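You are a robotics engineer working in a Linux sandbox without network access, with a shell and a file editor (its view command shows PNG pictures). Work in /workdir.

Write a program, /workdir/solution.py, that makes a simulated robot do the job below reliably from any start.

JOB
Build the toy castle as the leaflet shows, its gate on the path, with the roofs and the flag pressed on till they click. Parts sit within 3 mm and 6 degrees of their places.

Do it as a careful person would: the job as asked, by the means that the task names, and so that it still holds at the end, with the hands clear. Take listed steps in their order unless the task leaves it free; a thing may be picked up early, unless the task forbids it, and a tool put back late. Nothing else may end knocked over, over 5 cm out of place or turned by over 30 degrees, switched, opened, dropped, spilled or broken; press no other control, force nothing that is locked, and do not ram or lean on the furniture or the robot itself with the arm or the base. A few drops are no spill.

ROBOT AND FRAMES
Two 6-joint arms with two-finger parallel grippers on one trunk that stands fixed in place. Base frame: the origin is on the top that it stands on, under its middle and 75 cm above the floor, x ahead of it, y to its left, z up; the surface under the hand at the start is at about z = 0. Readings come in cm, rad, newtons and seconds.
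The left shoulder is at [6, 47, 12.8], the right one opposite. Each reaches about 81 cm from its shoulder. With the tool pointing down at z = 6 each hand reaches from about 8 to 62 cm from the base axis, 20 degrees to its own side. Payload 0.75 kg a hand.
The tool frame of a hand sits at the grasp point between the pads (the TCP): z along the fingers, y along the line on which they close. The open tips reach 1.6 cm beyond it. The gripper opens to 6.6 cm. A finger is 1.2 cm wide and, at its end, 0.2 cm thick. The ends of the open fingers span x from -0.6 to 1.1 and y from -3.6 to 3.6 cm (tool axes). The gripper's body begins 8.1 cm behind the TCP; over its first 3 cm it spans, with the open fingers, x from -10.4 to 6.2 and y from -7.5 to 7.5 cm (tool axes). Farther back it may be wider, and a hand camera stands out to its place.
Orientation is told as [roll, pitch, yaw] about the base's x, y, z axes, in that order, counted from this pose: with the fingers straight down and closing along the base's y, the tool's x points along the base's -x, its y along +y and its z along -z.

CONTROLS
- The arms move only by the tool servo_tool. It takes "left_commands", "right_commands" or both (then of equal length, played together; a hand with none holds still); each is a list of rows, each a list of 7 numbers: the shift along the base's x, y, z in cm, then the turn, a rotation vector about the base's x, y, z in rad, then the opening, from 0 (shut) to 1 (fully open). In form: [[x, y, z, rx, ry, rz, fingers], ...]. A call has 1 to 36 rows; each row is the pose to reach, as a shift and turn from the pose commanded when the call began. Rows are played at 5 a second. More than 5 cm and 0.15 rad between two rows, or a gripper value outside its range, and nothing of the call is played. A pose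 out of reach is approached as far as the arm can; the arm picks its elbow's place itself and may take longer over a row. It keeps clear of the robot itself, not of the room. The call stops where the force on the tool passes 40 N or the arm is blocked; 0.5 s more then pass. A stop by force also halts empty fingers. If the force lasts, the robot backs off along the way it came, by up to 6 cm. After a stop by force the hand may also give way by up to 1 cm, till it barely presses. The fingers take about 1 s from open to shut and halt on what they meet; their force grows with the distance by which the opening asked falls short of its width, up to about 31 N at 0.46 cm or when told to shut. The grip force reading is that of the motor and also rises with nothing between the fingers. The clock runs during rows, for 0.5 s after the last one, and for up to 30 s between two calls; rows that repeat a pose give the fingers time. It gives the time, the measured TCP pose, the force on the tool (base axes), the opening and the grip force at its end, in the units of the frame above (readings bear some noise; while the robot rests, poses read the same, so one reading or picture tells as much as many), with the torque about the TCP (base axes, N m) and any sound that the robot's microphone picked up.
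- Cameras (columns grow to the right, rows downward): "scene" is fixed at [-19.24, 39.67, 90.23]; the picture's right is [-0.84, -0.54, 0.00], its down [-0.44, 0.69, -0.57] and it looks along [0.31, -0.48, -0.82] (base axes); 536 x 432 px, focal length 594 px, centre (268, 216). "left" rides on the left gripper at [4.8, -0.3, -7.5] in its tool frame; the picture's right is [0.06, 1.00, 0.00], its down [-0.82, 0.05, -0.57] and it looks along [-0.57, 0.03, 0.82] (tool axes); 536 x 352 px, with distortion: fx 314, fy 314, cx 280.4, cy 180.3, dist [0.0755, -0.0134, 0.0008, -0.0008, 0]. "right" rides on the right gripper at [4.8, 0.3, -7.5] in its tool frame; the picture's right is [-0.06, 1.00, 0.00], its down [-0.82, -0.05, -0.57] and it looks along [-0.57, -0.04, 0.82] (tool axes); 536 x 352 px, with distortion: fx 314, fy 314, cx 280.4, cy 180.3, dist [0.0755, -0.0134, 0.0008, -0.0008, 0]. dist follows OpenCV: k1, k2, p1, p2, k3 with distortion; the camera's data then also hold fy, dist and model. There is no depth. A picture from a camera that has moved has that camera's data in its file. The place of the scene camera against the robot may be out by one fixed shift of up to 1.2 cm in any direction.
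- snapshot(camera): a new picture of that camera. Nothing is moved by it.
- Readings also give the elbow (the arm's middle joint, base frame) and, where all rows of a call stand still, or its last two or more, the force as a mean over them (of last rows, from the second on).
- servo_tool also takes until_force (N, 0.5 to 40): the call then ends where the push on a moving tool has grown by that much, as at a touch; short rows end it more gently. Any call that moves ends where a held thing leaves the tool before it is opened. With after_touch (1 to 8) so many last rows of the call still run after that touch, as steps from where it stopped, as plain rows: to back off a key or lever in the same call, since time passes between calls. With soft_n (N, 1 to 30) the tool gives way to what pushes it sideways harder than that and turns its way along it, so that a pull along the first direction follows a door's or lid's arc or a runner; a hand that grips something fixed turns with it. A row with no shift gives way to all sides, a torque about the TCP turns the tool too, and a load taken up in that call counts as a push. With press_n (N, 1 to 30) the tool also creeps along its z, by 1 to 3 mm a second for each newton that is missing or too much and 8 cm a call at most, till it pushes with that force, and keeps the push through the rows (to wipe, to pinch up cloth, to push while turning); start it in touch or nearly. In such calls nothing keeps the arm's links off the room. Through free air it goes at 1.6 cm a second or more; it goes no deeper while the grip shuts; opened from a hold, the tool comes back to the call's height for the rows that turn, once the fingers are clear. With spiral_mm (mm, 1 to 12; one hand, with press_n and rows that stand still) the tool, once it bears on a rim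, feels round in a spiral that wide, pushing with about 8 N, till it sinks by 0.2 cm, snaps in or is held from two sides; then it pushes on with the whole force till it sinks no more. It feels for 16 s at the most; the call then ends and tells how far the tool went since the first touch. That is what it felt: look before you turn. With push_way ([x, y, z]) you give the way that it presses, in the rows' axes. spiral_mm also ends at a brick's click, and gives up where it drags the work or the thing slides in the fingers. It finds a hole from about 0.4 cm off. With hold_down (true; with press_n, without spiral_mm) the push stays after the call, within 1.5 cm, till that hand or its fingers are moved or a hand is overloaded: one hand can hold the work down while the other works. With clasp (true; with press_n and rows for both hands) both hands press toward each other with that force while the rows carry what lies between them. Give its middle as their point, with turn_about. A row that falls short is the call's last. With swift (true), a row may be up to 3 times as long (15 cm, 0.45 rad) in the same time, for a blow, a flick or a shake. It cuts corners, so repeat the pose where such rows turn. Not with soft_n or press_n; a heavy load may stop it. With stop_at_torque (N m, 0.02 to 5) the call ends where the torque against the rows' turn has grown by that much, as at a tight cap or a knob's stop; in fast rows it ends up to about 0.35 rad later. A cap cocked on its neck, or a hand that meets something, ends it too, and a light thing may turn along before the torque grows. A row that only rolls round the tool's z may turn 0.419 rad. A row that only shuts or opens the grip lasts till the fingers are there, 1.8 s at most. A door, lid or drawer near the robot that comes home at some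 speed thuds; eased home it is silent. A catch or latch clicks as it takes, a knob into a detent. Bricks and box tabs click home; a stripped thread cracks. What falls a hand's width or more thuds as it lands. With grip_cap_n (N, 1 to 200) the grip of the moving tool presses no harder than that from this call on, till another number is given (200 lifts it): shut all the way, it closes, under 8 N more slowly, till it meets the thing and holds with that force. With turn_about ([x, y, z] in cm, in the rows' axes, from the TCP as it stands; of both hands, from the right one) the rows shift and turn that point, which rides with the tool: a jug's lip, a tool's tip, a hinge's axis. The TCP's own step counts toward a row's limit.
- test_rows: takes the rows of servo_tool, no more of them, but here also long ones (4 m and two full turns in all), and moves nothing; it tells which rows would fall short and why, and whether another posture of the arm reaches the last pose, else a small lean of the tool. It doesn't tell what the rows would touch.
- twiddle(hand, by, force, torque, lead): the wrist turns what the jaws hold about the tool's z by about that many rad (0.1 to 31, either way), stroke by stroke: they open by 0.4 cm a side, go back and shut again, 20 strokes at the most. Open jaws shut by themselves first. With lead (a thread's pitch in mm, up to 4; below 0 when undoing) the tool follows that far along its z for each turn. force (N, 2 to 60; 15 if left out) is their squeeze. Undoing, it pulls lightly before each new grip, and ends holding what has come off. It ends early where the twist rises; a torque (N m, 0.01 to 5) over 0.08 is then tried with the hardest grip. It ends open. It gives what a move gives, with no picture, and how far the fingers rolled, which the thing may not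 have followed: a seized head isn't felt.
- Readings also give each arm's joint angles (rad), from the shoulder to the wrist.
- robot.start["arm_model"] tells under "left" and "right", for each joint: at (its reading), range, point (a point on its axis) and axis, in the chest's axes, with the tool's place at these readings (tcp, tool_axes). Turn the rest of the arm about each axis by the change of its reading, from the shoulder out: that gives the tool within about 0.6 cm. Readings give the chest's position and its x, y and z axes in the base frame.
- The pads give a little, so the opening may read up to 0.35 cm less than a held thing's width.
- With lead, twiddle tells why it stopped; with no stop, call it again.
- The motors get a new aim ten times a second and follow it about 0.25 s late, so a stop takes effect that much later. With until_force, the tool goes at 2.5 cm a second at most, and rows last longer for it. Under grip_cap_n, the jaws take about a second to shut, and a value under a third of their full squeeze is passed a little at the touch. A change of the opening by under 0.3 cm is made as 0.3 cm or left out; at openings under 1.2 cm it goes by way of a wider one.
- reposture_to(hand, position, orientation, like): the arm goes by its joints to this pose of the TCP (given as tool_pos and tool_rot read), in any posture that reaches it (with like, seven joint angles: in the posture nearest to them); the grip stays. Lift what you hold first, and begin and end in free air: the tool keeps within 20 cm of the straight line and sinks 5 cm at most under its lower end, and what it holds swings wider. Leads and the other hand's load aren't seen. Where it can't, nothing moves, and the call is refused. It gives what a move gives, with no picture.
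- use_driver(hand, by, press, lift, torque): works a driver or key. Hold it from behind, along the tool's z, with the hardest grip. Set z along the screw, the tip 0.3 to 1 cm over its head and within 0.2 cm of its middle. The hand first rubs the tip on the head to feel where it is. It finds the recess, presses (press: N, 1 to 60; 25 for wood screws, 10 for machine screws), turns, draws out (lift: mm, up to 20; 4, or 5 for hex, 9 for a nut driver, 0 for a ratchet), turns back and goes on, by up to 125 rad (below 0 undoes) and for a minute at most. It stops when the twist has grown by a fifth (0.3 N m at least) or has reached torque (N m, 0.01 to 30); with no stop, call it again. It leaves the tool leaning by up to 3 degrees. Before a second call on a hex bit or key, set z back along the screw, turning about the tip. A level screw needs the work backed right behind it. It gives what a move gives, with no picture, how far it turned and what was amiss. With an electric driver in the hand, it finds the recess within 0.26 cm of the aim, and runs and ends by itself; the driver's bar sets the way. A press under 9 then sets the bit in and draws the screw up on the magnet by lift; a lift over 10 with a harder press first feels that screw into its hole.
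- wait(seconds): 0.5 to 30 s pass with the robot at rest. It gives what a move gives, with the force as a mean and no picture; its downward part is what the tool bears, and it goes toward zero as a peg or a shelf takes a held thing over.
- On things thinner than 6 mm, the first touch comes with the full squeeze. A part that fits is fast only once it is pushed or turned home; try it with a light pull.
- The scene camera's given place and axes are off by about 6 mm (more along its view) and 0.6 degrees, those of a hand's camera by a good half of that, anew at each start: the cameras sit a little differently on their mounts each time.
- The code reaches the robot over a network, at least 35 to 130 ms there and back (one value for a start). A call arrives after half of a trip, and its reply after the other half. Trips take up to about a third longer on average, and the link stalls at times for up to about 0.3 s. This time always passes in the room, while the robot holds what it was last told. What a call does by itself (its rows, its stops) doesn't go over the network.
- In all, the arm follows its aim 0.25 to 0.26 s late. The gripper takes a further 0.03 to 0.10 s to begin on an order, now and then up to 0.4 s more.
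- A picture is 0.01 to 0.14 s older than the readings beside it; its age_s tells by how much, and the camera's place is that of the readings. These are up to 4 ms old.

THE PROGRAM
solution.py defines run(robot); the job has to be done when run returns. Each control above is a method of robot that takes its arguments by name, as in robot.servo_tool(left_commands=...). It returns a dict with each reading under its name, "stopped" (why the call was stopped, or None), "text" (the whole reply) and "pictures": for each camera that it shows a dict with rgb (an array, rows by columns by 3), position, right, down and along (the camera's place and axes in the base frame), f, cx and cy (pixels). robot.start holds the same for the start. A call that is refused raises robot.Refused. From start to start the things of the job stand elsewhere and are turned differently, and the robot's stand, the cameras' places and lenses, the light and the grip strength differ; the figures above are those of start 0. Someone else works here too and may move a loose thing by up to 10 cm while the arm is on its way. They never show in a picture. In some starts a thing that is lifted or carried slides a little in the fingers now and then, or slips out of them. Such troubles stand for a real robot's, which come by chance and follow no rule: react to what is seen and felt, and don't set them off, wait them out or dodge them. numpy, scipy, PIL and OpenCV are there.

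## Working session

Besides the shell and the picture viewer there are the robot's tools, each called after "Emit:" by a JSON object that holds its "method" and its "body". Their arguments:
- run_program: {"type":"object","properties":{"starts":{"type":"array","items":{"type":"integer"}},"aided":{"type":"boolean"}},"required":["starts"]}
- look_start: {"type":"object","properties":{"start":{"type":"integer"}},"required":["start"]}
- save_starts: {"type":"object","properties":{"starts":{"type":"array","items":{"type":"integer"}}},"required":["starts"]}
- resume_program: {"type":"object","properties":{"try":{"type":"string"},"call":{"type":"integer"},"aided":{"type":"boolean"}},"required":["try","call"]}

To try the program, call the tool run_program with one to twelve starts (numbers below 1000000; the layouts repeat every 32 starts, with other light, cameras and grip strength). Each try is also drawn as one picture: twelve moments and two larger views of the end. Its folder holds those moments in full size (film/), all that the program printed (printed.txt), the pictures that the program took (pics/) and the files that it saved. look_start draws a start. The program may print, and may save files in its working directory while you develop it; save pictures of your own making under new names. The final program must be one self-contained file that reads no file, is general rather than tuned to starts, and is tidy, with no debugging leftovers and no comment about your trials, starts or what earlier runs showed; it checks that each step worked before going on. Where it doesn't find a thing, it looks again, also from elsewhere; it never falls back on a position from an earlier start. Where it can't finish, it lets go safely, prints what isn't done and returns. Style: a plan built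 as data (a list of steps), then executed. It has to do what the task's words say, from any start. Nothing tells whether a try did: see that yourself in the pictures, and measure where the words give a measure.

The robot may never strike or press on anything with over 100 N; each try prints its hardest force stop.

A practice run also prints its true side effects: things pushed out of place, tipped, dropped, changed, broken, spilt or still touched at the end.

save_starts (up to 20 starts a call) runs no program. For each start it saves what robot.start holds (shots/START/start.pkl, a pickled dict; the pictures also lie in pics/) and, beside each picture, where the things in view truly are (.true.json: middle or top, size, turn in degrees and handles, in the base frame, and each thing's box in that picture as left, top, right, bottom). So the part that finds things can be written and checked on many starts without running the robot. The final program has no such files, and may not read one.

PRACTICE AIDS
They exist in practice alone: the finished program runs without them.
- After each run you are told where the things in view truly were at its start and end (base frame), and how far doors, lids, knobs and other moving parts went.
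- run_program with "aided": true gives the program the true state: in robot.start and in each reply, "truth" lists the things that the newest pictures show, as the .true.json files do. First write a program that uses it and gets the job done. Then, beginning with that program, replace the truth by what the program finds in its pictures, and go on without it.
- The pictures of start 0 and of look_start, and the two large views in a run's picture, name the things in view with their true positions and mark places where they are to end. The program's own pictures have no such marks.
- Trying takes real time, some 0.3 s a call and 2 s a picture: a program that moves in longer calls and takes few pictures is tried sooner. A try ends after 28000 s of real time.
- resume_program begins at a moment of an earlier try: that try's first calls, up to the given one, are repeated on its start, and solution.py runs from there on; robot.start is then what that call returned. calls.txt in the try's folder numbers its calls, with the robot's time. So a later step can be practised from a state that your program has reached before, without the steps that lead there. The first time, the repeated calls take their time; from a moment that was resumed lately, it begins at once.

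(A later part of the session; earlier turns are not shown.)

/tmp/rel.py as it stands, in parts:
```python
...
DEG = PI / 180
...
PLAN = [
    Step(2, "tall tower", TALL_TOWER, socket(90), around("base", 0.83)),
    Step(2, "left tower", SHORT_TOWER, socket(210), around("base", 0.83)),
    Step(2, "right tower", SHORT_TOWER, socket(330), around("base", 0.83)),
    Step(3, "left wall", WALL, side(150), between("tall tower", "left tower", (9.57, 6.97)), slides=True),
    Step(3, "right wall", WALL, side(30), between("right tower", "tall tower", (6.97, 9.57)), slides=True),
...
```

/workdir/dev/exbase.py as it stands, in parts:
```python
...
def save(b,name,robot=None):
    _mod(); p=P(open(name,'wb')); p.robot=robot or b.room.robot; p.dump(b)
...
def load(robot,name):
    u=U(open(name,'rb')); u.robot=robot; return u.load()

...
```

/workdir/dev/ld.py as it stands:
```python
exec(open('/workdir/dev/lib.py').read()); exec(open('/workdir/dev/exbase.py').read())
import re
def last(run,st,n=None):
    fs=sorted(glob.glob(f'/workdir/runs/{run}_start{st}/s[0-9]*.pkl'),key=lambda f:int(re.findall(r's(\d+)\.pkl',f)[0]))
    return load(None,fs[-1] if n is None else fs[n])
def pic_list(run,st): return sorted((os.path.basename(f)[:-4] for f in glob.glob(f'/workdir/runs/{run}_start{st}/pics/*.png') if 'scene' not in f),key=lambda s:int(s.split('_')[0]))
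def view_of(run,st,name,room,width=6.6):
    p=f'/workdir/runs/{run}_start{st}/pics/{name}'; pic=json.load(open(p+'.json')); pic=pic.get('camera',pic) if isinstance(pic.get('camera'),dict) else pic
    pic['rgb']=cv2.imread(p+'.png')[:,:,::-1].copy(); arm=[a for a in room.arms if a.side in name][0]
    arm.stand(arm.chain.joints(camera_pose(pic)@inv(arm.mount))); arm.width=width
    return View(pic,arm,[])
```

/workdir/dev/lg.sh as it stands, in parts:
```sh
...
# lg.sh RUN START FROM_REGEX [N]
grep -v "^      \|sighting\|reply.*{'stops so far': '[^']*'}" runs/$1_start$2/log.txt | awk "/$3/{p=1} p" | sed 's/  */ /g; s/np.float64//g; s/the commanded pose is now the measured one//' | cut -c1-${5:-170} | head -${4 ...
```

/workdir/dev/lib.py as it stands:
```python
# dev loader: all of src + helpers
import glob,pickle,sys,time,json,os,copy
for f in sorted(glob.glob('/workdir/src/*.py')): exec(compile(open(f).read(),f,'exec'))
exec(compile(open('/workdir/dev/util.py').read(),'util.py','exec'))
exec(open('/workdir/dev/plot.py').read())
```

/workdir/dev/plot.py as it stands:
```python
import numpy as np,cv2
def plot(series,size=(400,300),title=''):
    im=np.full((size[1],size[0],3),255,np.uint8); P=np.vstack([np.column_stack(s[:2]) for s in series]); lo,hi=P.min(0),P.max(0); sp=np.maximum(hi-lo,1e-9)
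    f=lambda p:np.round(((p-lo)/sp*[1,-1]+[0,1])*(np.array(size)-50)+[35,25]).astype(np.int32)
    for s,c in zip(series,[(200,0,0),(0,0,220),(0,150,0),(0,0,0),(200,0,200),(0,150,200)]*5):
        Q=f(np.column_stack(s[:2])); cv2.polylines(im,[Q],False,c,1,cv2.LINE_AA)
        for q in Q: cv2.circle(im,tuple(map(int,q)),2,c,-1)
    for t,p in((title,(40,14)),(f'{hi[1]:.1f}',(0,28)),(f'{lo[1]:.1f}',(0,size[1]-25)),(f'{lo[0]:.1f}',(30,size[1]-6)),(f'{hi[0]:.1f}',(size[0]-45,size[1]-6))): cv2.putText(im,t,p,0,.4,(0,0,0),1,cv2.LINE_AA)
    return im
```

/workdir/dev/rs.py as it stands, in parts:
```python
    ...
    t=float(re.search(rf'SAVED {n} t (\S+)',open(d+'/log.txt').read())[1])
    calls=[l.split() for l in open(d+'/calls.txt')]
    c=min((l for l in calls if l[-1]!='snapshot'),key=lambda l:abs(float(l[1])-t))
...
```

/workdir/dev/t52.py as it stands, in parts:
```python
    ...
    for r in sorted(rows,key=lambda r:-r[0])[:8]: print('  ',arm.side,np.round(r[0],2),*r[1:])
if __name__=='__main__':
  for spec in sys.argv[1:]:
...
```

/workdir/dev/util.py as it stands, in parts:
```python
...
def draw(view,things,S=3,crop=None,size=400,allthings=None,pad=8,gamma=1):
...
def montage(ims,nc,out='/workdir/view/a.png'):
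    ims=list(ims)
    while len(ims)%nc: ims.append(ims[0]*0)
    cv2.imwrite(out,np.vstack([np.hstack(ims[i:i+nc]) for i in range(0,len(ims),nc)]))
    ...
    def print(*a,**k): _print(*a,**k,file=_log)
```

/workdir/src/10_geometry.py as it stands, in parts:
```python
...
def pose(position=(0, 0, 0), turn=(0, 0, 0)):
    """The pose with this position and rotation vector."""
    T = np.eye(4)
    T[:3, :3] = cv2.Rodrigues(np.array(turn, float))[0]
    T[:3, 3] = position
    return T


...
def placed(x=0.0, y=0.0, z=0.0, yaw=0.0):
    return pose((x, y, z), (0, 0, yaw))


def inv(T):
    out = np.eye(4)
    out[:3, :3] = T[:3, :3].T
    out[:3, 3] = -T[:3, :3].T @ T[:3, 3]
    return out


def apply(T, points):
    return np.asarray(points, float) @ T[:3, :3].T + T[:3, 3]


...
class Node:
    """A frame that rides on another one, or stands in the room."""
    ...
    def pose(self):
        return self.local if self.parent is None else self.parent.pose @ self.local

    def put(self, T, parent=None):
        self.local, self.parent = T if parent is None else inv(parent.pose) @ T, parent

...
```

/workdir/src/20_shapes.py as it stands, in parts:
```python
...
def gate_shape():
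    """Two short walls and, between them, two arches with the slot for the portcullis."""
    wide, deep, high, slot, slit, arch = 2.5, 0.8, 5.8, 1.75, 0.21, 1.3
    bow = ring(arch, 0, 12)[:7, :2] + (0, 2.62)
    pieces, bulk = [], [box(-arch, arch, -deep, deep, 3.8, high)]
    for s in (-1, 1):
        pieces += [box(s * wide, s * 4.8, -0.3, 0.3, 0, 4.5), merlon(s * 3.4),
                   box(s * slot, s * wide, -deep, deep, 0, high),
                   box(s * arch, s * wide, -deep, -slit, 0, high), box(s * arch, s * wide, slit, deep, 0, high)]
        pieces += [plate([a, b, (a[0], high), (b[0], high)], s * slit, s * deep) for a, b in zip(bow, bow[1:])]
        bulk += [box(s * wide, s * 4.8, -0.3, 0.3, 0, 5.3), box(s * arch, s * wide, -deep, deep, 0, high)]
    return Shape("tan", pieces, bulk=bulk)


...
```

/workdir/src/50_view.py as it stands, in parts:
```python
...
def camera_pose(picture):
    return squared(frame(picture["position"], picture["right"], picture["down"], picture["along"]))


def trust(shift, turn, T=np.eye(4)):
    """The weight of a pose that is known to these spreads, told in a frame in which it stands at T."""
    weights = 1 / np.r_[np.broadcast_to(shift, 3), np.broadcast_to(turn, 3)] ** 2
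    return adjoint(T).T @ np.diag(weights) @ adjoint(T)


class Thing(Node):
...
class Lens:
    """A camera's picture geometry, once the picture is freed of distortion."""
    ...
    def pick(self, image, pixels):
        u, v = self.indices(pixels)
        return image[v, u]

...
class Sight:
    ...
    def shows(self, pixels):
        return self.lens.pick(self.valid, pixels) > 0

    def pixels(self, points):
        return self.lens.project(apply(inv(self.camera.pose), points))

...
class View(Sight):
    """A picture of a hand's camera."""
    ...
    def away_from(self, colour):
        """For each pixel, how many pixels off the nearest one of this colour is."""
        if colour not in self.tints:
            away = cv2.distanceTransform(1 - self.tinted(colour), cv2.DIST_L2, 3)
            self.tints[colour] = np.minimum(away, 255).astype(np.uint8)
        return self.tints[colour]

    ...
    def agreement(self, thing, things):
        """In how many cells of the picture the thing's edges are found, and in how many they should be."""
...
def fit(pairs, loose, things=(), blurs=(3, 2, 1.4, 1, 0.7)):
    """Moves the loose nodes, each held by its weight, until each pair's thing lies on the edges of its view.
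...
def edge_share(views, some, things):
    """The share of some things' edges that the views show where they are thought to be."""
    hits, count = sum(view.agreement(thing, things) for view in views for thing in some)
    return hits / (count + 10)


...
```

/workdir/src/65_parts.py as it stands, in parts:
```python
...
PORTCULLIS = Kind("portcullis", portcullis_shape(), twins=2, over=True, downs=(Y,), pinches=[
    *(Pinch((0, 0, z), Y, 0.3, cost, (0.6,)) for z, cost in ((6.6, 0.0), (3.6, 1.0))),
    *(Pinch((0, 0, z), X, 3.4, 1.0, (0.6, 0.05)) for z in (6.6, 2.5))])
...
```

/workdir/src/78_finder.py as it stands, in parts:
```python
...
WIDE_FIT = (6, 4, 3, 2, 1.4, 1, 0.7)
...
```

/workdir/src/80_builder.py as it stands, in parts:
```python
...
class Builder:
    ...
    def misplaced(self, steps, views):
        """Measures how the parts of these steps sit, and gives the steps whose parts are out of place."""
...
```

```bash
cd /workdir && cat dev/ld.py; ls runs/043_start248/*.pkl | head -20; cat > dev/t80.py <<'EOF'
exec(open('/workdir/dev/lib.py').read())
def rebuild(d,base,names,pics,white):
    b=load(None,'/workdir/runs/043_start248/s0.pkl'); room=b.room
    room.base.put(placed(base[0],base[1],0,base[2]*DEG)@placed(0,-1.85)); room.things=[room.base]; b.built={'base':room.base}
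    for s in PLAN:
        if s.name in names: t=Thing(s.kind,s.place,room.base); room.things.append(t); b.built[s.name]=t
    views={}
    for p,w in pics:
        arm=room.arms['right' in p]; pic=json.load(open(f'{d}/pics/{p}.json')); pic['rgb']=cv2.imread(f'{d}/pics/{p}.png')[:,:,::-1].copy()
        arm.lens=Lens(pic); arm.width=w; arm.hand=Node(camera_pose(pic)@inv(arm.mount))
        arm.white=white(arm.side)
        v=View(pic,arm,[]); v.bits; H=v.hand.local.copy(); best=(-1e9,None)
        cands=[]
        for a,c,e in itertools.product(np.arange(-7,8,1.0),np.arange(-7,8,1.0),(-3,0,3)):
            v.hand.local=H@arm.eye@pose(turn=np.array([a,c,e])*DEG)@inv(arm.eye)
            sc=0
            for t in room.things:
                uv=v.pixels(apply(t.pose,t.shape.body)); ok=v.shows(uv)
                sc+=((v.lens.pick(v.away_from(t.shape.colour),uv)<2)*ok).sum()-0.3*ok.sum()
            cands.append((sc,v.hand.local))
        cands.sort(key=lambda c:-c[0])
        for _,T in cands[:12:2]:
            v.hand.local=T; fit([(v,t) for t in room.things],{v.hand:trust(1.5,.06)},room.things,(14,10,8)+WIDE_FIT)
            s=sum(v.agreement(t,room.things) for t in room.things)@(1,-.4)
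            if s>best[0]: best=(s,v.hand.local)
        v.hand.local=best[1]; views[p]=v
        print(p,round(edge_share([v],room.things,room.things),2),[ (n[:4],v.agreement(b.built[n],room.things).round()) for n in names[-2:]])
    return b,views
if __name__=='__main__':
    d='/workdir/runs/049_start7024'
    def white(side):
        im=cv2.imread(d+('/pics/812_left.png' if side=='left' else '/pics/817_right.png'))[:,:,::-1]
        return np.median(im[20:120,200:330].reshape(-1,3),axis=0)+1
    b,V=rebuild(d,(27.4,2.5,-95),[s.name for s in PLAN[:7]],[('728_left',6.6),('729_right',1.6),('732_right',1.6),('735_right',1.6),('738_left',6.6),('746_left',6.6),('750_left',6.6),('752_left',6.6),('796_left',6.6),('809_right',6.6)],white)
    save(b,'/workdir/dev/b7024.pkl',robot=0) if False else None
    room=b.room; P_=b.built['portcullis']
    montage([draw(v,[P_,b.built['gate']],4,[P_],270,room.things,15) for v in V.values()],5)
    for group in (['728_left','729_right'],['732_right','735_right','738_left']):
        P_.local=PLAN[6].place; print(group,[s.name for s in b.misplaced([PLAN[6]],[V[k] for k in group])])
EOF
cd /tmp && python3 /workdir/dev/t80.py
```

```text
exec(open('/workdir/dev/lib.py').read()); exec(open('/workdir/dev/exbase.py').read())
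import re
def last(run,st,n=None):
    fs=sorted(glob.glob(f'/workdir/runs/{run}_start{st}/s[0-9]*.pkl'),key=lambda f:int(re.findall(r's(\d+)\.pkl',f)[0]))
    return load(None,fs[-1] if n is None else fs[n])
def pic_list(run,st): return sorted((os.path.basename(f)[:-4] for f in glob.glob(f'/workdir/runs/{run}_start{st}/pics/*.png') if 'scene' not in f),key=lambda s:int(s.split('_')[0]))
def view_of(run,st,name,room,width=6.6):
    p=f'/workdir/runs/{run}_start{st}/pics/{name}'; pic=json.load(open(p+'.json')); pic=pic.get('camera',pic) if isinstance(pic.get('camera'),dict) else pic
    pic['rgb']=cv2.imread(p+'.png')[:,:,::-1].copy(); arm=[a for a in room.arms if a.side in name][0]
    arm.stand(arm.chain.joints(camera_pose(pic)@inv(arm.mount))); arm.width=width
    return View(pic,arm,[])
runs/043_start248/s0.pkl
runs/043_start248/s1.pkl
runs/043_start248/s10.pkl
runs/043_start248/s11.pkl
runs/043_start248/s12.pkl
runs/043_start248/s13.pkl
runs/043_start248/s2.pkl
runs/043_start248/s3.pkl
runs/043_start248/s4.pkl
runs/043_start248/s5.pkl
runs/043_start248/s6.pkl
runs/043_start248/s7.pkl
runs/043_start248/s8.pkl
runs/043_start248/s9.pklTraceback (most recent call last):
  File "/workdir/dev/t80.py", line 34, in <module>
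    b,V=rebuild(d,(27.4,2.5,-95),[s.name for s in PLAN[:7]],[('728_left',6.6),('729_right',1.6),('732_right',1.6),('735_right',1.6),('738_left',6.6),('746_left',6.6),('750_left',6.6),('752_left',6.6),('796_left',6.6),('809_right',6.6)],white)
        ~~~~~~~^^^^^^^^^^^^^^^^^^^^^^^^^^^^^^^^^^^^^^^^^^^^^^^^^^^^^^^^^^^^^^^^^^^^^^^^^^^^^^^^^^^^^^^^^^^^^^^^^^^^^^^^^^^^^^^^^^^^^^^^^^^^^^^^^^^^^^^^^^^^^^^^^^^^^^^^^^^^^^^^^^^^^^^^^^^^^^^^^^^^^^^^^^^^^^^^^^^^^^^^^^^^^^^^^^^^^^^^^^^^^^^^^^^
  File "/workdir/dev/t80.py", line 3, in rebuild
    b=load(None,'/workdir/runs/043_start248/s0.pkl'); room=b.room
      ^^^^
NameError: name 'load' is not defined. Did you mean: 'Cloud'?
```

View /workdir/view/a.png

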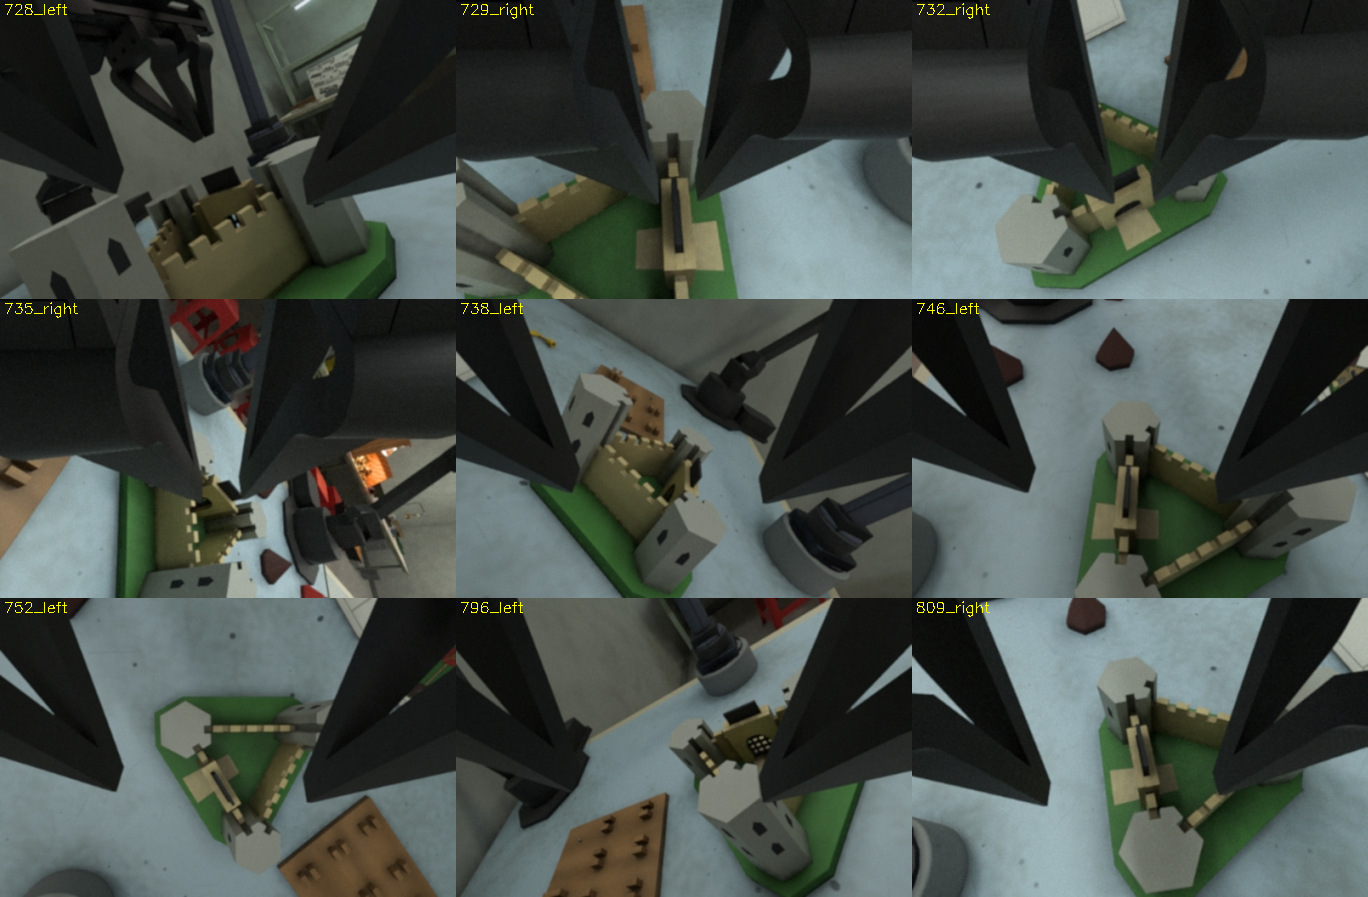

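```bash
cd /workdir && sed -i "1s#.*#exec(open('/workdir/dev/ld.py').read())#" dev/t80.py && cd /tmp && time python3 /workdir/dev/t80.py
```

```text
728_left 0.78 [('gate', array([63., 91.])), ('port', array([24., 39.]))]
729_right 0.67 [('gate', array([ 81., 104.])), ('port', array([35., 70.]))]
732_right 0.67 [('gate', array([52., 71.])), ('port', array([ 4., 46.]))]
735_right 0.76 [('gate', array([75., 90.])), ('port', array([ 6., 20.]))]
738_left 0.85 [('gate', array([83., 92.])), ('port', array([16., 40.]))]
746_left 0.77 [('gate', array([ 87., 124.])), ('port', array([30., 48.]))]
750_left 0.86 [('gate', array([ 86., 100.])), ('port', array([12., 29.]))]
752_left 0.84 [('gate', array([103., 107.])), ('port', array([20., 40.]))]
796_left 0.77 [('gate', array([115., 153.])), ('port', array([35., 68.]))]
809_right 0.75 [('gate', array([102., 127.])), ('port', array([ 7., 49.]))]
   [0] t170 seated portcullis 0.72 0.18 [-0.16  0.09 -0.03  0.56 -0.08  1.8 ]
['728_left', '729_right'] []
   [2] t170 seated portcullis 0.44 0.18 [-0.04  0.16 -0.01  0.22 -1.08 -0.17]
['732_right', '735_right', '738_left'] []
real	0m13.856s
user	0m14.076s
sys	0m0.132s
```

View /workdir/view/a.png

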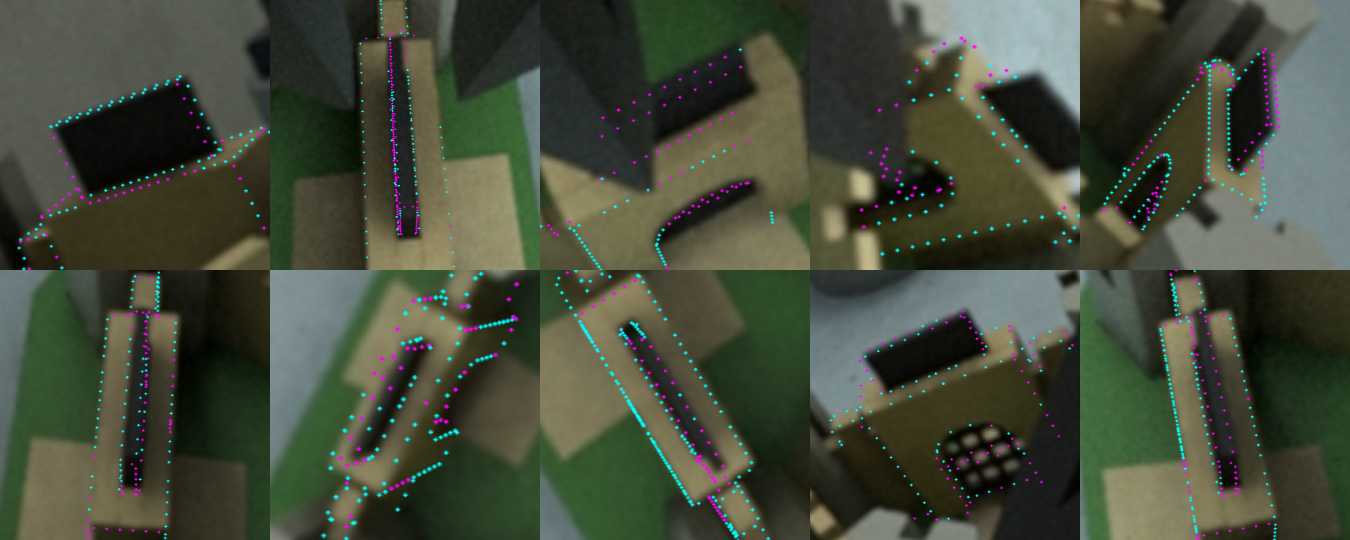

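```bash
cd /workdir && for r in 041 042 043; do grep -h "seated portcullis" runs/${r}_start*/log.txt | awk '{printf "%s/%s ", $5,$6}'; echo; done; echo; for n in "gate" "left wall" "flag" "tall tower" "red roof"; do echo "$n:"; grep -h "seated $n" runs/04[123]_start*/log.txt | sed "s/.*seated $n //" | awk '{print $1}' | sort -n | head -8 | tr '\n' ' '; echo; done
```

```text
0.72/0.14 0.7/0.13 0.66/0.12 0.59/0.14 0.73/0.22 0.66/0.16 0.65/0.2 0.69/0.13 0.8/0.17 0.63/0.18 0.72/0.23 0.73/0.09 0.77/0.1 0.55/0.1 0.71/0.15 0.58/0.05 0.85/0.03 0.57/0.11 0.71/0.19 0.57/0.21 0.61/0.13 0.73/0.14 0.82/0.1 0.54/0.1 
0.77/0.27 0.65/0.14 0.64/0.06 0.57/0.07 0.77/0.06 0.65/0.11 0.78/0.15 0.75/0.08 0.69/0.26 0.72/0.12 0.8/0.32 0.75/0.32 0.7/0.29 0.7/0.21 0.64/0.14 0.52/0.22 0.67/0.08 0.78/0.1 0.69/0.02 0.56/0.24 0.66/0.17 0.84/0.23 0.53/0.26 0.76/0.09 0.56/0.08 0.84/0.19 0.8/0.17 
0.85/0.18 0.66/0.2 0.85/0.16 0.72/0.13 0.6/0.11 0.68/0.11 0.74/0.19 0.67/0.07 0.65/0.27 0.74/0.15 0.68/0.07 0.5/0.13 0.79/0.24 0.59/0.15 0.79/0.09 0.58/0.11 0.84/0.16 0.61/0.24 0.61/0.21 0.65/0.13 0.72/0.22 0.6/0.18 0.61/0.18 0.6/0.16 

gate:
0.83 0.84 0.84 0.85 0.85 0.85 0.85 0.85 
left wall:
0.69 0.69 0.74 0.75 0.76 0.76 0.77 0.77 
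flag:
0.0 0.53 0.74 0.81 0.85 0.85 0.85 0.86 
tall tower:
0.63 0.7 0.75 0.76 0.77 0.77 0.78 0.78 
red roof:
0.74 0.76 0.77 0.77 0.78 0.78 0.79 0.8 
```

```bash
cd /workdir
cat > solution.py <<'EOF'
def run(robot):
    print({k: v for k, v in robot.start.items() if k in ("time", "heard", "stopped", "stops so far")})
    print(robot.start["text"][:600])
    r = robot.snapshot(camera="left")
    print(list(r), r.get("text", "")[:300])
EOF
grep -h "seated portcullis" runs/04[123]_start*/log.txt | awk '$6>0.2' | sed 's/.*portcullis//' ; grep -h "reply" runs/04[123]_start*/log.txt | sed 's/.*{/{/' | cut -c1-90 | sort | uniq -c | sort -rn | head -12
```

```text
 0.73 0.22 [-0.02  0.2   0.04 -0.15  0.12  0.3 ]
 0.72 0.23 [-0.12  0.18 -0.05 -0.12 -0.03 -0.11]
 0.57 0.21 [-0.18  0.04  0.12  1.13  0.12  1.33]
 0.77 0.27 [-0.07  0.3   0.1   0.86  0.05 -0.91]
 0.69 0.26 [-0.26  0.16  0.12  1.79  0.46 -0.1 ]
 0.8 0.32 [ 0.31  0.09  0.11 -0.93 -0.74  0.21]
 0.75 0.32 [ 0.32  0.17  0.06 -0.15 -0.92 -0.5 ]
 0.7 0.29 [ 0.26  0.06  0.1  -0.72 -0.2  -0.11]
 0.7 0.21 [ 0.13  0.16  0.05 -0.05 -0.01 -0.75]
 0.52 0.22 [ 0.11  0.25  0.04  1.1   0.39 -0.08]
 0.56 0.24 [-0.18  0.06  0.07 -0.06 -0.68  0.37]
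 0.84 0.23 [-0.18  0.11  0.04 -0.06 -0.25  0.6 ]
 0.53 0.26 [-0.08  0.09  0.22  0.83 -0.79 -0.36]
 0.65 0.27 [ 0.23 -0.02 -0.01  0.45  0.55 -1.25]
 0.79 0.24 [-0.12  0.23  0.14  0.97  0.25  0.12]
 0.61 0.24 [-0.3   0.03  0.08 -0.25  1.18  0.39]
 0.61 0.21 [-0.15  0.09  0.02 -0.26 -0.44  0.04]
 0.72 0.22 [-0.05 -0.18 -0.05  0.64  0.21 -0.29]
    144 {'heard': 'snap'}
```

Emit:
{"method": "resume_program", "body": {"try": "049_start7027", "call": 996, "aided": false}}

```text
start 7027: the program ran to its end; ended at 1315 s after 1 calls; force stops 0; side effects: keep flag is still touched; picture: runs/050_start7027/film.png
truly, at the start (base frame, cm): castle base middle [31.5, -4.8, 0.7], turned -71.0 degrees; short tower middle [10.4, 14.2, 3.9], turned 172.0 degrees; short tower middle [9.9, 29.2, 3.9], turned -90.0 degrees; tall tower middle [32.0, 28.8, 5.2], turned 130.0 degrees; castle wall middle [16.0, -30.3, 3.6], turned -67.0 degrees; castle wall middle [20.6, -28.4, 3.6], turned -67.0 degrees; gate wall middle [36.0, -35.6, 0.9], turned -94.0 degrees; portcullis middle [28.2, -36.5, 4.6], turned -67.0 degrees; tower roof middle [26.9, 15.1, 2.5], turned -117.0 degrees; tower roof middle [41.5, 31.8, 2.5], turned 100.0 degrees; tower roof middle [39.9, 17.6, 2.5], turned -51.0 degrees; toy flag middle [26.1, -39.7, 1.3], turned 88.0 degrees; leaflet middle [59.8, -9.5, 13.3], turned -86.0 degrees; slotted board middle [22.1, -32.0, 1.2], turned -67.0 degrees
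truly, at the end (base frame, cm): castle base middle [31.5, -5.0, 0.7], turned -71.0 degrees; short tower middle [24.1, -0.6, 4.4], turned -41.0 degrees; short tower middle [28.3, -13.0, 4.4], turned 79.0 degrees; tall tower middle [36.8, -3.2, 5.7], turned -162.0 degrees; castle wall middle [30.5, -1.9, 4.0], turned -11.0 degrees; castle wall middle [32.5, -8.1, 4.0], turned -131.0 degrees; gate wall middle [26.2, -6.9, 4.2], turned 109.0 degrees; portcullis middle [26.2, -6.8, 5.0], turned 108.0 degrees; tower roof middle [24.1, -0.6, 10.2], turned 139.0 degrees; tower roof middle [28.3, -13.0, 10.2], turned -41.0 degrees; tower roof middle [36.8, -3.2, 12.8], turned -162.0 degrees; toy flag middle [35.7, -3.6, 17.7], turned -161.0 degrees; leaflet middle [59.8, -9.5, 13.3], turned -86.0 degrees; slotted board middle [21.7, -32.2, 1.2], turned -67.0 degrees
{'stopped': None, 'time': 1315.1}
time: 1315.1
left_tool_pos: [30.52, -0.16, 25.44]
left_tool_rot: [0.148, -0.292, -0.759]
left_wrist_force: [-7.7, 18.7, -10.1]
left_moment: [-0.32, -0.1, -0.07]
left_width: 6.42
left_grasp_force: 0.1
left_joint angles: [1.187, 0.527, 0.0, 0.75, -0.255, 1.656, 0.4]
left_elbow: [13.61, 28.21, 35.72]
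right_tool_pos: [38.04, -4.19, 17.53]
right_tool_rot: [0.018, -1.077, 2.032]
right_wrist_force: [-6.9, -4.4, 0.7]
right_moment: [-0.05, -0.02, 0.02]
right_width: 1.22
right_grasp_force: 33.0
right_joint angles: [0.595, 0.513, 0.0, 1.361, 1.121, 1.33, -1.782]
right_elbow: [22.49, -35.8, 36.0]
left joi
['stopped', 'text', 'taken', 'pictures'] taken
```

```bash
cd /workdir && cat > solution.py <<'EOF'
def run(robot):
    print({k: v for k, v in robot.start.items() if k in ("time", "heard", "stopped", "stops so far") or k.startswith("right_")})
EOF
```

```text
(no output)
```

Emit:
{"method": "resume_program", "body": {"try": "049_start7027", "call": 1020, "aided": false}}

```text
start 7027: the program ran to its end; ended at 1335 s after 0 calls; force stops 0; side effects: keep roof is still touched; keep flag is still touched; picture: runs/051_start7027/film.png
truly, at the start (base frame, cm): castle base middle [31.5, -4.8, 0.7], turned -71.0 degrees; short tower middle [10.4, 14.2, 3.9], turned 172.0 degrees; short tower middle [9.9, 29.2, 3.9], turned -90.0 degrees; tall tower middle [32.0, 28.8, 5.2], turned 130.0 degrees; castle wall middle [16.0, -30.3, 3.6], turned -67.0 degrees; castle wall middle [20.6, -28.4, 3.6], turned -67.0 degrees; gate wall middle [36.0, -35.6, 0.9], turned -94.0 degrees; portcullis middle [28.2, -36.5, 4.6], turned -67.0 degrees; tower roof middle [26.9, 15.1, 2.5], turned -117.0 degrees; tower roof middle [41.5, 31.8, 2.5], turned 100.0 degrees; tower roof middle [39.9, 17.6, 2.5], turned -51.0 degrees; toy flag middle [26.1, -39.7, 1.3], turned 88.0 degrees; leaflet middle [59.8, -9.5, 13.3], turned -86.0 degrees; slotted board middle [22.1, -32.0, 1.2], turned -67.0 degrees
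truly, at the end (base frame, cm): castle base middle [31.5, -5.0, 0.6], turned -71.0 degrees; short tower middle [24.1, -0.6, 4.4], turned -41.0 degrees; short tower middle [28.2, -13.0, 4.4], turned 79.0 degrees; tall tower middle [36.8, -3.2, 5.7], turned -163.0 degrees; castle wall middle [30.5, -1.9, 3.9], turned -11.0 degrees; castle wall middle [32.5, -8.1, 3.9], turned -131.0 degrees; gate wall middle [26.2, -6.9, 4.2], turned 109.0 degrees; portcullis middle [26.2, -6.8, 5.0], turned 108.0 degrees; tower roof middle [24.1, -0.6, 10.2], turned 139.0 degrees; tower roof middle [28.2, -13.0, 10.1], turned -41.0 degrees; tower roof middle [36.8, -3.2, 12.7], turned -163.0 degrees; toy flag middle [35.6, -3.8, 17.4], turned -161.0 degrees; leaflet middle [59.8, -9.5, 13.3], turned -86.0 degrees; slotted board middle [21.7, -32.2, 1.2], turned -67.0 degrees
{'stopped': None, 'time': 1335.0, 'right_tool_pos': [38.04, -4.29, 17.16], 'right_tool_rot': [-0.136, -1.108, 2.166], 'right_wrist_force': [7.7, 4.8, 32.1], 'right_moment': [-0.04, 0.12, 0.26], 'right_width': 1.22, 'right_grasp_force': 33.0, 'right_joint angles': [0.59, 0.499, 0.0, 1.422, 1.176, 1.292, -1.901], 'right_elbow': [22.29, -36.1, 36.3]}
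```

Emit:
{"method": "resume_program", "body": {"try": "049_start7027", "call": 1056, "aided": false}}

```text
start 7027: the program ran to its end; ended at 1393 s after 0 calls; force stops 0; side effects: none; picture: runs/052_start7027/film.png
truly, at the start (base frame, cm): castle base middle [31.5, -4.8, 0.7], turned -71.0 degrees; short tower middle [10.4, 14.2, 3.9], turned 172.0 degrees; short tower middle [9.9, 29.2, 3.9], turned -90.0 degrees; tall tower middle [32.0, 28.8, 5.2], turned 130.0 degrees; castle wall middle [16.0, -30.3, 3.6], turned -67.0 degrees; castle wall middle [20.6, -28.4, 3.6], turned -67.0 degrees; gate wall middle [36.0, -35.6, 0.9], turned -94.0 degrees; portcullis middle [28.2, -36.5, 4.6], turned -67.0 degrees; tower roof middle [26.9, 15.1, 2.5], turned -117.0 degrees; tower roof middle [41.5, 31.8, 2.5], turned 100.0 degrees; tower roof middle [39.9, 17.6, 2.5], turned -51.0 degrees; toy flag middle [26.1, -39.7, 1.3], turned 88.0 degrees; leaflet middle [59.8, -9.5, 13.3], turned -86.0 degrees; slotted board middle [22.1, -32.0, 1.2], turned -67.0 degrees
truly, at the end (base frame, cm): castle base middle [31.5, -5.0, 0.7], turned -71.0 degrees; short tower middle [24.1, -0.6, 4.4], turned -41.0 degrees; short tower middle [28.2, -13.0, 4.4], turned 79.0 degrees; tall tower middle [36.8, -3.2, 5.7], turned -163.0 degrees; castle wall middle [30.5, -1.9, 4.0], turned -11.0 degrees; castle wall middle [32.5, -8.1, 4.0], turned -131.0 degrees; gate wall middle [26.2, -6.9, 4.2], turned 109.0 degrees; portcullis middle [26.2, -6.8, 5.0], turned 108.0 degrees; tower roof middle [24.1, -0.6, 10.2], turned 139.0 degrees; tower roof middle [28.2, -13.0, 10.2], turned -41.0 degrees; tower roof middle [36.8, -3.2, 12.8], turned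 -163.0 degrees; toy flag middle [35.7, -3.4, 17.3], turned -167.0 degrees; leaflet middle [59.8, -9.5, 13.3], turned -86.0 degrees; slotted board middle [21.7, -32.2, 1.2], turned -67.0 degrees
{'stopped': None, 'time': 1392.8, 'right_tool_pos': [36.02, -3.24, 18.04], 'right_tool_rot': [-0.061, 0.228, -2.963], 'right_wrist_force': [2.8, 4.0, 5.2], 'right_moment': [-0.31, 0.14, -0.01], 'right_width': 2.17, 'right_grasp_force': 0.0, 'right_joint angles': [1.018, 0.478, 0.0, 1.068, -0.131, 1.396, -2.3], 'right_elbow': [15.99, -30.8, 36.7]}
```

Emit:
{"method": "resume_program", "body": {"try": "049_start7027", "call": 1058, "aided": false}}

```text
start 7027: the program ran to its end; ended at 1396 s after 0 calls; force stops 0; side effects: keep flag is still touched; picture: runs/053_start7027/film.png
truly, at the start (base frame, cm): castle base middle [31.5, -4.8, 0.7], turned -71.0 degrees; short tower middle [10.4, 14.2, 3.9], turned 172.0 degrees; short tower middle [9.9, 29.2, 3.9], turned -90.0 degrees; tall tower middle [32.0, 28.8, 5.2], turned 130.0 degrees; castle wall middle [16.0, -30.3, 3.6], turned -67.0 degrees; castle wall middle [20.6, -28.4, 3.6], turned -67.0 degrees; gate wall middle [36.0, -35.6, 0.9], turned -94.0 degrees; portcullis middle [28.2, -36.5, 4.6], turned -67.0 degrees; tower roof middle [26.9, 15.1, 2.5], turned -117.0 degrees; tower roof middle [41.5, 31.8, 2.5], turned 100.0 degrees; tower roof middle [39.9, 17.6, 2.5], turned -51.0 degrees; toy flag middle [26.1, -39.7, 1.3], turned 88.0 degrees; leaflet middle [59.8, -9.5, 13.3], turned -86.0 degrees; slotted board middle [22.1, -32.0, 1.2], turned -67.0 degrees
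truly, at the end (base frame, cm): castle base middle [31.5, -5.0, 0.7], turned -71.0 degrees; short tower middle [23.8, -0.6, 4.5], turned -41.0 degrees; short tower middle [28.2, -13.1, 4.5], turned 79.0 degrees; tall tower middle [37.1, -2.9, 8.7], turned -162.0 degrees; castle wall middle [30.4, -1.7, 5.7], turned -9.0 degrees; castle wall middle [32.6, -8.0, 5.6], turned -131.0 degrees; gate wall middle [26.0, -6.9, 4.4], turned 109.0 degrees; portcullis middle [26.0, -6.9, 5.0], turned 109.0 degrees; tower roof middle [23.4, -0.5, 10.3], turned 139.0 degrees; tower roof middle [28.0, -13.2, 10.2], turned -41.0 degrees; tower roof middle [37.0, -3.0, 15.8], turned -162.0 degrees; toy flag middle [35.8, -3.3, 20.2], turned -167.0 degrees; leaflet middle [59.8, -9.5, 13.3], turned -86.0 degrees; slotted board middle [21.7, -32.2, 1.2], turned -67.0 degrees
{'stopped': None, 'time': 1395.7, 'right_tool_pos': [36.03, -3.15, 20.81], 'right_tool_rot': [-0.073, 0.235, -2.96], 'right_wrist_force': [-8.6, -15.2, -8.5], 'right_moment': [0.28, -0.34, 0.03], 'right_width': 0.34, 'right_grasp_force': 33.0, 'right_joint angles': [1.018, 0.478, 0.0, 0.976, -0.124, 1.475, -2.316], 'right_elbow': [15.99, -30.8, 36.7]}
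```

Emit:
{"method": "resume_program", "body": {"try": "049_start7027", "call": 1057, "aided": false}}

```text
start 7027: the program ran to its end; ended at 1394 s after 0 calls; force stops 0; side effects: keep flag is still touched; picture: runs/054_start7027/film.png
truly, at the start (base frame, cm): castle base middle [31.5, -4.8, 0.7], turned -71.0 degrees; short tower middle [10.4, 14.2, 3.9], turned 172.0 degrees; short tower middle [9.9, 29.2, 3.9], turned -90.0 degrees; tall tower middle [32.0, 28.8, 5.2], turned 130.0 degrees; castle wall middle [16.0, -30.3, 3.6], turned -67.0 degrees; castle wall middle [20.6, -28.4, 3.6], turned -67.0 degrees; gate wall middle [36.0, -35.6, 0.9], turned -94.0 degrees; portcullis middle [28.2, -36.5, 4.6], turned -67.0 degrees; tower roof middle [26.9, 15.1, 2.5], turned -117.0 degrees; tower roof middle [41.5, 31.8, 2.5], turned 100.0 degrees; tower roof middle [39.9, 17.6, 2.5], turned -51.0 degrees; toy flag middle [26.1, -39.7, 1.3], turned 88.0 degrees; leaflet middle [59.8, -9.5, 13.3], turned -86.0 degrees; slotted board middle [22.1, -32.0, 1.2], turned -67.0 degrees
truly, at the end (base frame, cm): castle base middle [31.5, -5.0, 0.7], turned -71.0 degrees; short tower middle [24.1, -0.6, 4.4], turned -41.0 degrees; short tower middle [28.2, -13.0, 4.4], turned 79.0 degrees; tall tower middle [36.8, -3.2, 5.7], turned -163.0 degrees; castle wall middle [30.5, -1.9, 4.0], turned -11.0 degrees; castle wall middle [32.5, -8.1, 4.0], turned -131.0 degrees; gate wall middle [26.2, -6.9, 4.2], turned 109.0 degrees; portcullis middle [26.2, -6.8, 5.0], turned 108.0 degrees; tower roof middle [24.1, -0.6, 10.2], turned 139.0 degrees; tower roof middle [28.2, -13.0, 10.2], turned -41.0 degrees; tower roof middle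 [36.9, -3.1, 12.8], turned -163.0 degrees; toy flag middle [35.7, -3.3, 17.2], turned -167.0 degrees; leaflet middle [59.8, -9.5, 13.3], turned -86.0 degrees; slotted board middle [21.7, -32.2, 1.2], turned -67.0 degrees
{'stopped': None, 'time': 1394.4, 'right_tool_pos': [36.0, -3.19, 17.8], 'right_tool_rot': [-0.064, 0.229, -2.962], 'right_wrist_force': [3.7, 7.2, 9.2], 'right_mean force': [3.75, 6.61, 7.68], 'right_moment': [-0.33, 0.12, -0.05], 'right_width': 0.34, 'right_grasp_force': 32.9, 'right_joint angles': [1.018, 0.476, 0.0, 1.079, -0.127, 1.386, -2.3], 'right_elbow': [15.99, -30.78, 36.68], 'heard': 'snap'}
```

```bash
cd /workdir && cp dev/release_048.py solution.py && for d in runs/04[123]_start*; do awk -v s=${d##*_} '/===== flag/{f=1} f&&/sunk/{printf "%s sunk %s %s;", s,$2,$3} f&&/^    p /{n++; last=$0} f&&/gripped/{g=$2} END{print " w",g," press",n, last}' $d/log.txt | sed 's/  */ /g' | cut -c1-100; done
```

```text
start224 sunk -0.05 True; w 0.35 press 
start225 sunk 0.14 True; w 0.35 press 
start226 sunk -0.14 True; w 0.37 press 
start227 sunk 0.1 True; w 1.19 press 
start228 sunk 0.09 True; w 1.18 press 
start229 sunk 0.02 True; w 0.32 press 
start230 sunk -0.03 True; w 0.35 press 
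start231 sunk 0.12 True; w 0.36 press 
start232 sunk -0.03 True; w 0.36 press 
start233 sunk 0.05 True; w 0.35 press 
start234 sunk 0.03 True; w 0.32 press 
start235 sunk -0.02 True; w 0.34 press 
start236 sunk -0.11 True; w 0.35 press 
start237 sunk 0.01 True; w 0.35 press 
start238 sunk 0.06 True; w 0.34 press 
start239 sunk 0.02 True; w 0.35 press 
start240 sunk 0.04 True; w 0.39 press 
start241 sunk -0.04 True; w 1.21 press 
start242 sunk -0.06 True; w 1.2 press 
start243 sunk 0.34 False;start243 sunk 0.12 False; w 0.36 press 19 p 1.4 1.9 z -1.1 P 16.1 w0.36 [ 6
start244 sunk 0.1 True; w 0.35 press 
start245 sunk -0.1 True; w 0.36 press 
start246 sunk 0.07 True; w 0.35 press 
start247 sunk -0.01 True; w 0.36 press 
start248 sunk -0.06 True; w 0.35 press 
start249 sunk 0.06 True; w 0.35 press 
start250 sunk -0.01 True; w 0.35 press 
start251 sunk 0.06 True; w 0.34 press 
start252 sunk 0.1 True; w 0.35 press 
start253 sunk 0.1 True; w 0.34 press 
start254 sunk 0.06 True; w 0.34 press 
start255 sunk 0.06 True; w 0.35 press 
start256 sunk 0.05 True; w 0.34 press 
start257 sunk 0.21 True; w 0.35 press 
start258 sunk 0.05 True; w 0.34 press 
start259 sunk -0.04 True; w 1.19 press 
```

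```bash
cd /workdir
cat > dev/t81.py <<'EOF'
exec(open('/workdir/dev/ld.py').read())
out=[]
def SHOW(tag,views,things,room,*more): out.append(more)
for d in sorted(glob.glob('/workdir/runs/04[23]_start*')):
    run,st=re.findall(r'(\d+)_start(\d+)',d)[0]
    T=dict((int(a),float(b)) for a,b in re.findall(r'SAVED (\d+) t (\S+)',open(d+'/log.txt').read()))
    times=[float(l.split()[1]) for l in open(d+'/calls.txt') if 'snapshot' in l]; pics=[p for p in pic_list(run,st) if not p.startswith('000')]
    for n in sorted(T):
        b=last(run,st,n)
        if 'gate' in b.built: break
    k=max(i for i,t in enumerate(times) if t<T[n]+.5); room=b.room
    if len(times)!=len(pics): print('mismatch',st,len(times),len(pics)); continue
    W={a.side:a.width for a in room.arms}
    views=[view_of(run,st,p,room,W[p.split('_')[1]]) for p in pics[k-1:k+1]]
    part=Thing(PORTCULLIS,PLAN[6].place,room.base); room.things.append(part); b.built['portcullis']=part
    w=b.misplaced([PLAN[6]],views); print(st,out[-1][1:3],round(edge_share(views,[b.built['gate']],room.things),2),end='; ',flush=True)
EOF
cd /tmp && python3 /workdir/dev/t81.py | sed 's/np.float64//g'; cd /workdir; sed -n '/^def puts/,/^def /p' src/75_choice.py
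```

```text
236 ((0.12), (0.13)) 0.91; 237 ((0.07), (0.13)) 0.85; 238 ((0.07), (0.08)) 0.91; 239 ((0.08), (0.17)) 0.94; 240 ((0.04), (0.09)) 0.9; 241 ((0.08), (0.12)) 0.82; 242 ((0.04), (0.06)) 0.91; 243 ((0.05), (0.03)) 0.88; 244 ((0.03), (0.08)) 0.91; 245 ((0.07), (0.18)) 0.91; 246 ((0.12), (0.18)) 0.85; 247 ((0.05), (0.04)) 0.88; 248 ((0.09), (0.05)) 0.88; 249 ((0.05), (0.13)) 0.87; 250 ((0.03), (0.03)) 0.91; 251 ((0.03), (0.11)) 0.84; 252 ((0.08), (0.08)) 0.93; 253 ((0.03), (0.16)) 0.88; 254 ((0.08), (0.14)) 0.91; 255 ((0.05), (0.06)) 0.91; 256 ((0.09), (0.3)) 0.83; 257 ((0.08), (0.11)) 0.85; 258 ((0.02), (0.06)) 0.9; 259 ((0.04), (0.05)) 0.87; def puts(room, arm, part, step, seat, tools, widths):
    """For each of these grips, what it costs to set the part in so, in which turn, and how high it is let go."""
    obstacles = room.obstacles(arm, [part], alone=True)
    top = max(height for _, _, height in step.guides) + 1.5
    costs, ways = np.full(len(tools), np.inf), [None] * len(tools)
    for short, twin in itertools.product((0.0, 1.2, 2.5, 4.0) if step.slides else (0.0,), part.kind.twins):
        which = np.flatnonzero(costs > 1.5 * short + 1)
        there = shifted(seat @ twin, short * Z) @ tools[which]
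        stages = [there, backed(there, BACK / 2), backed(there, BACK)]
        stages += [shifted(there, (top - short) * share * Z) for share in (0.3, 0.6, 1.0)]
        spans = np.minimum(widths[which] + 1.2, WIDEST)
        cost = 1.5 * short + (short > 0) + 2 * ease(room, arm, stages, spans, obstacles)
        for k in np.flatnonzero(cost < costs[which]):
            costs[which[k]], ways[which[k]] = cost[k], (twin, short)
    return costs, ways


def hands_apart(grip, width, grips, which):
```

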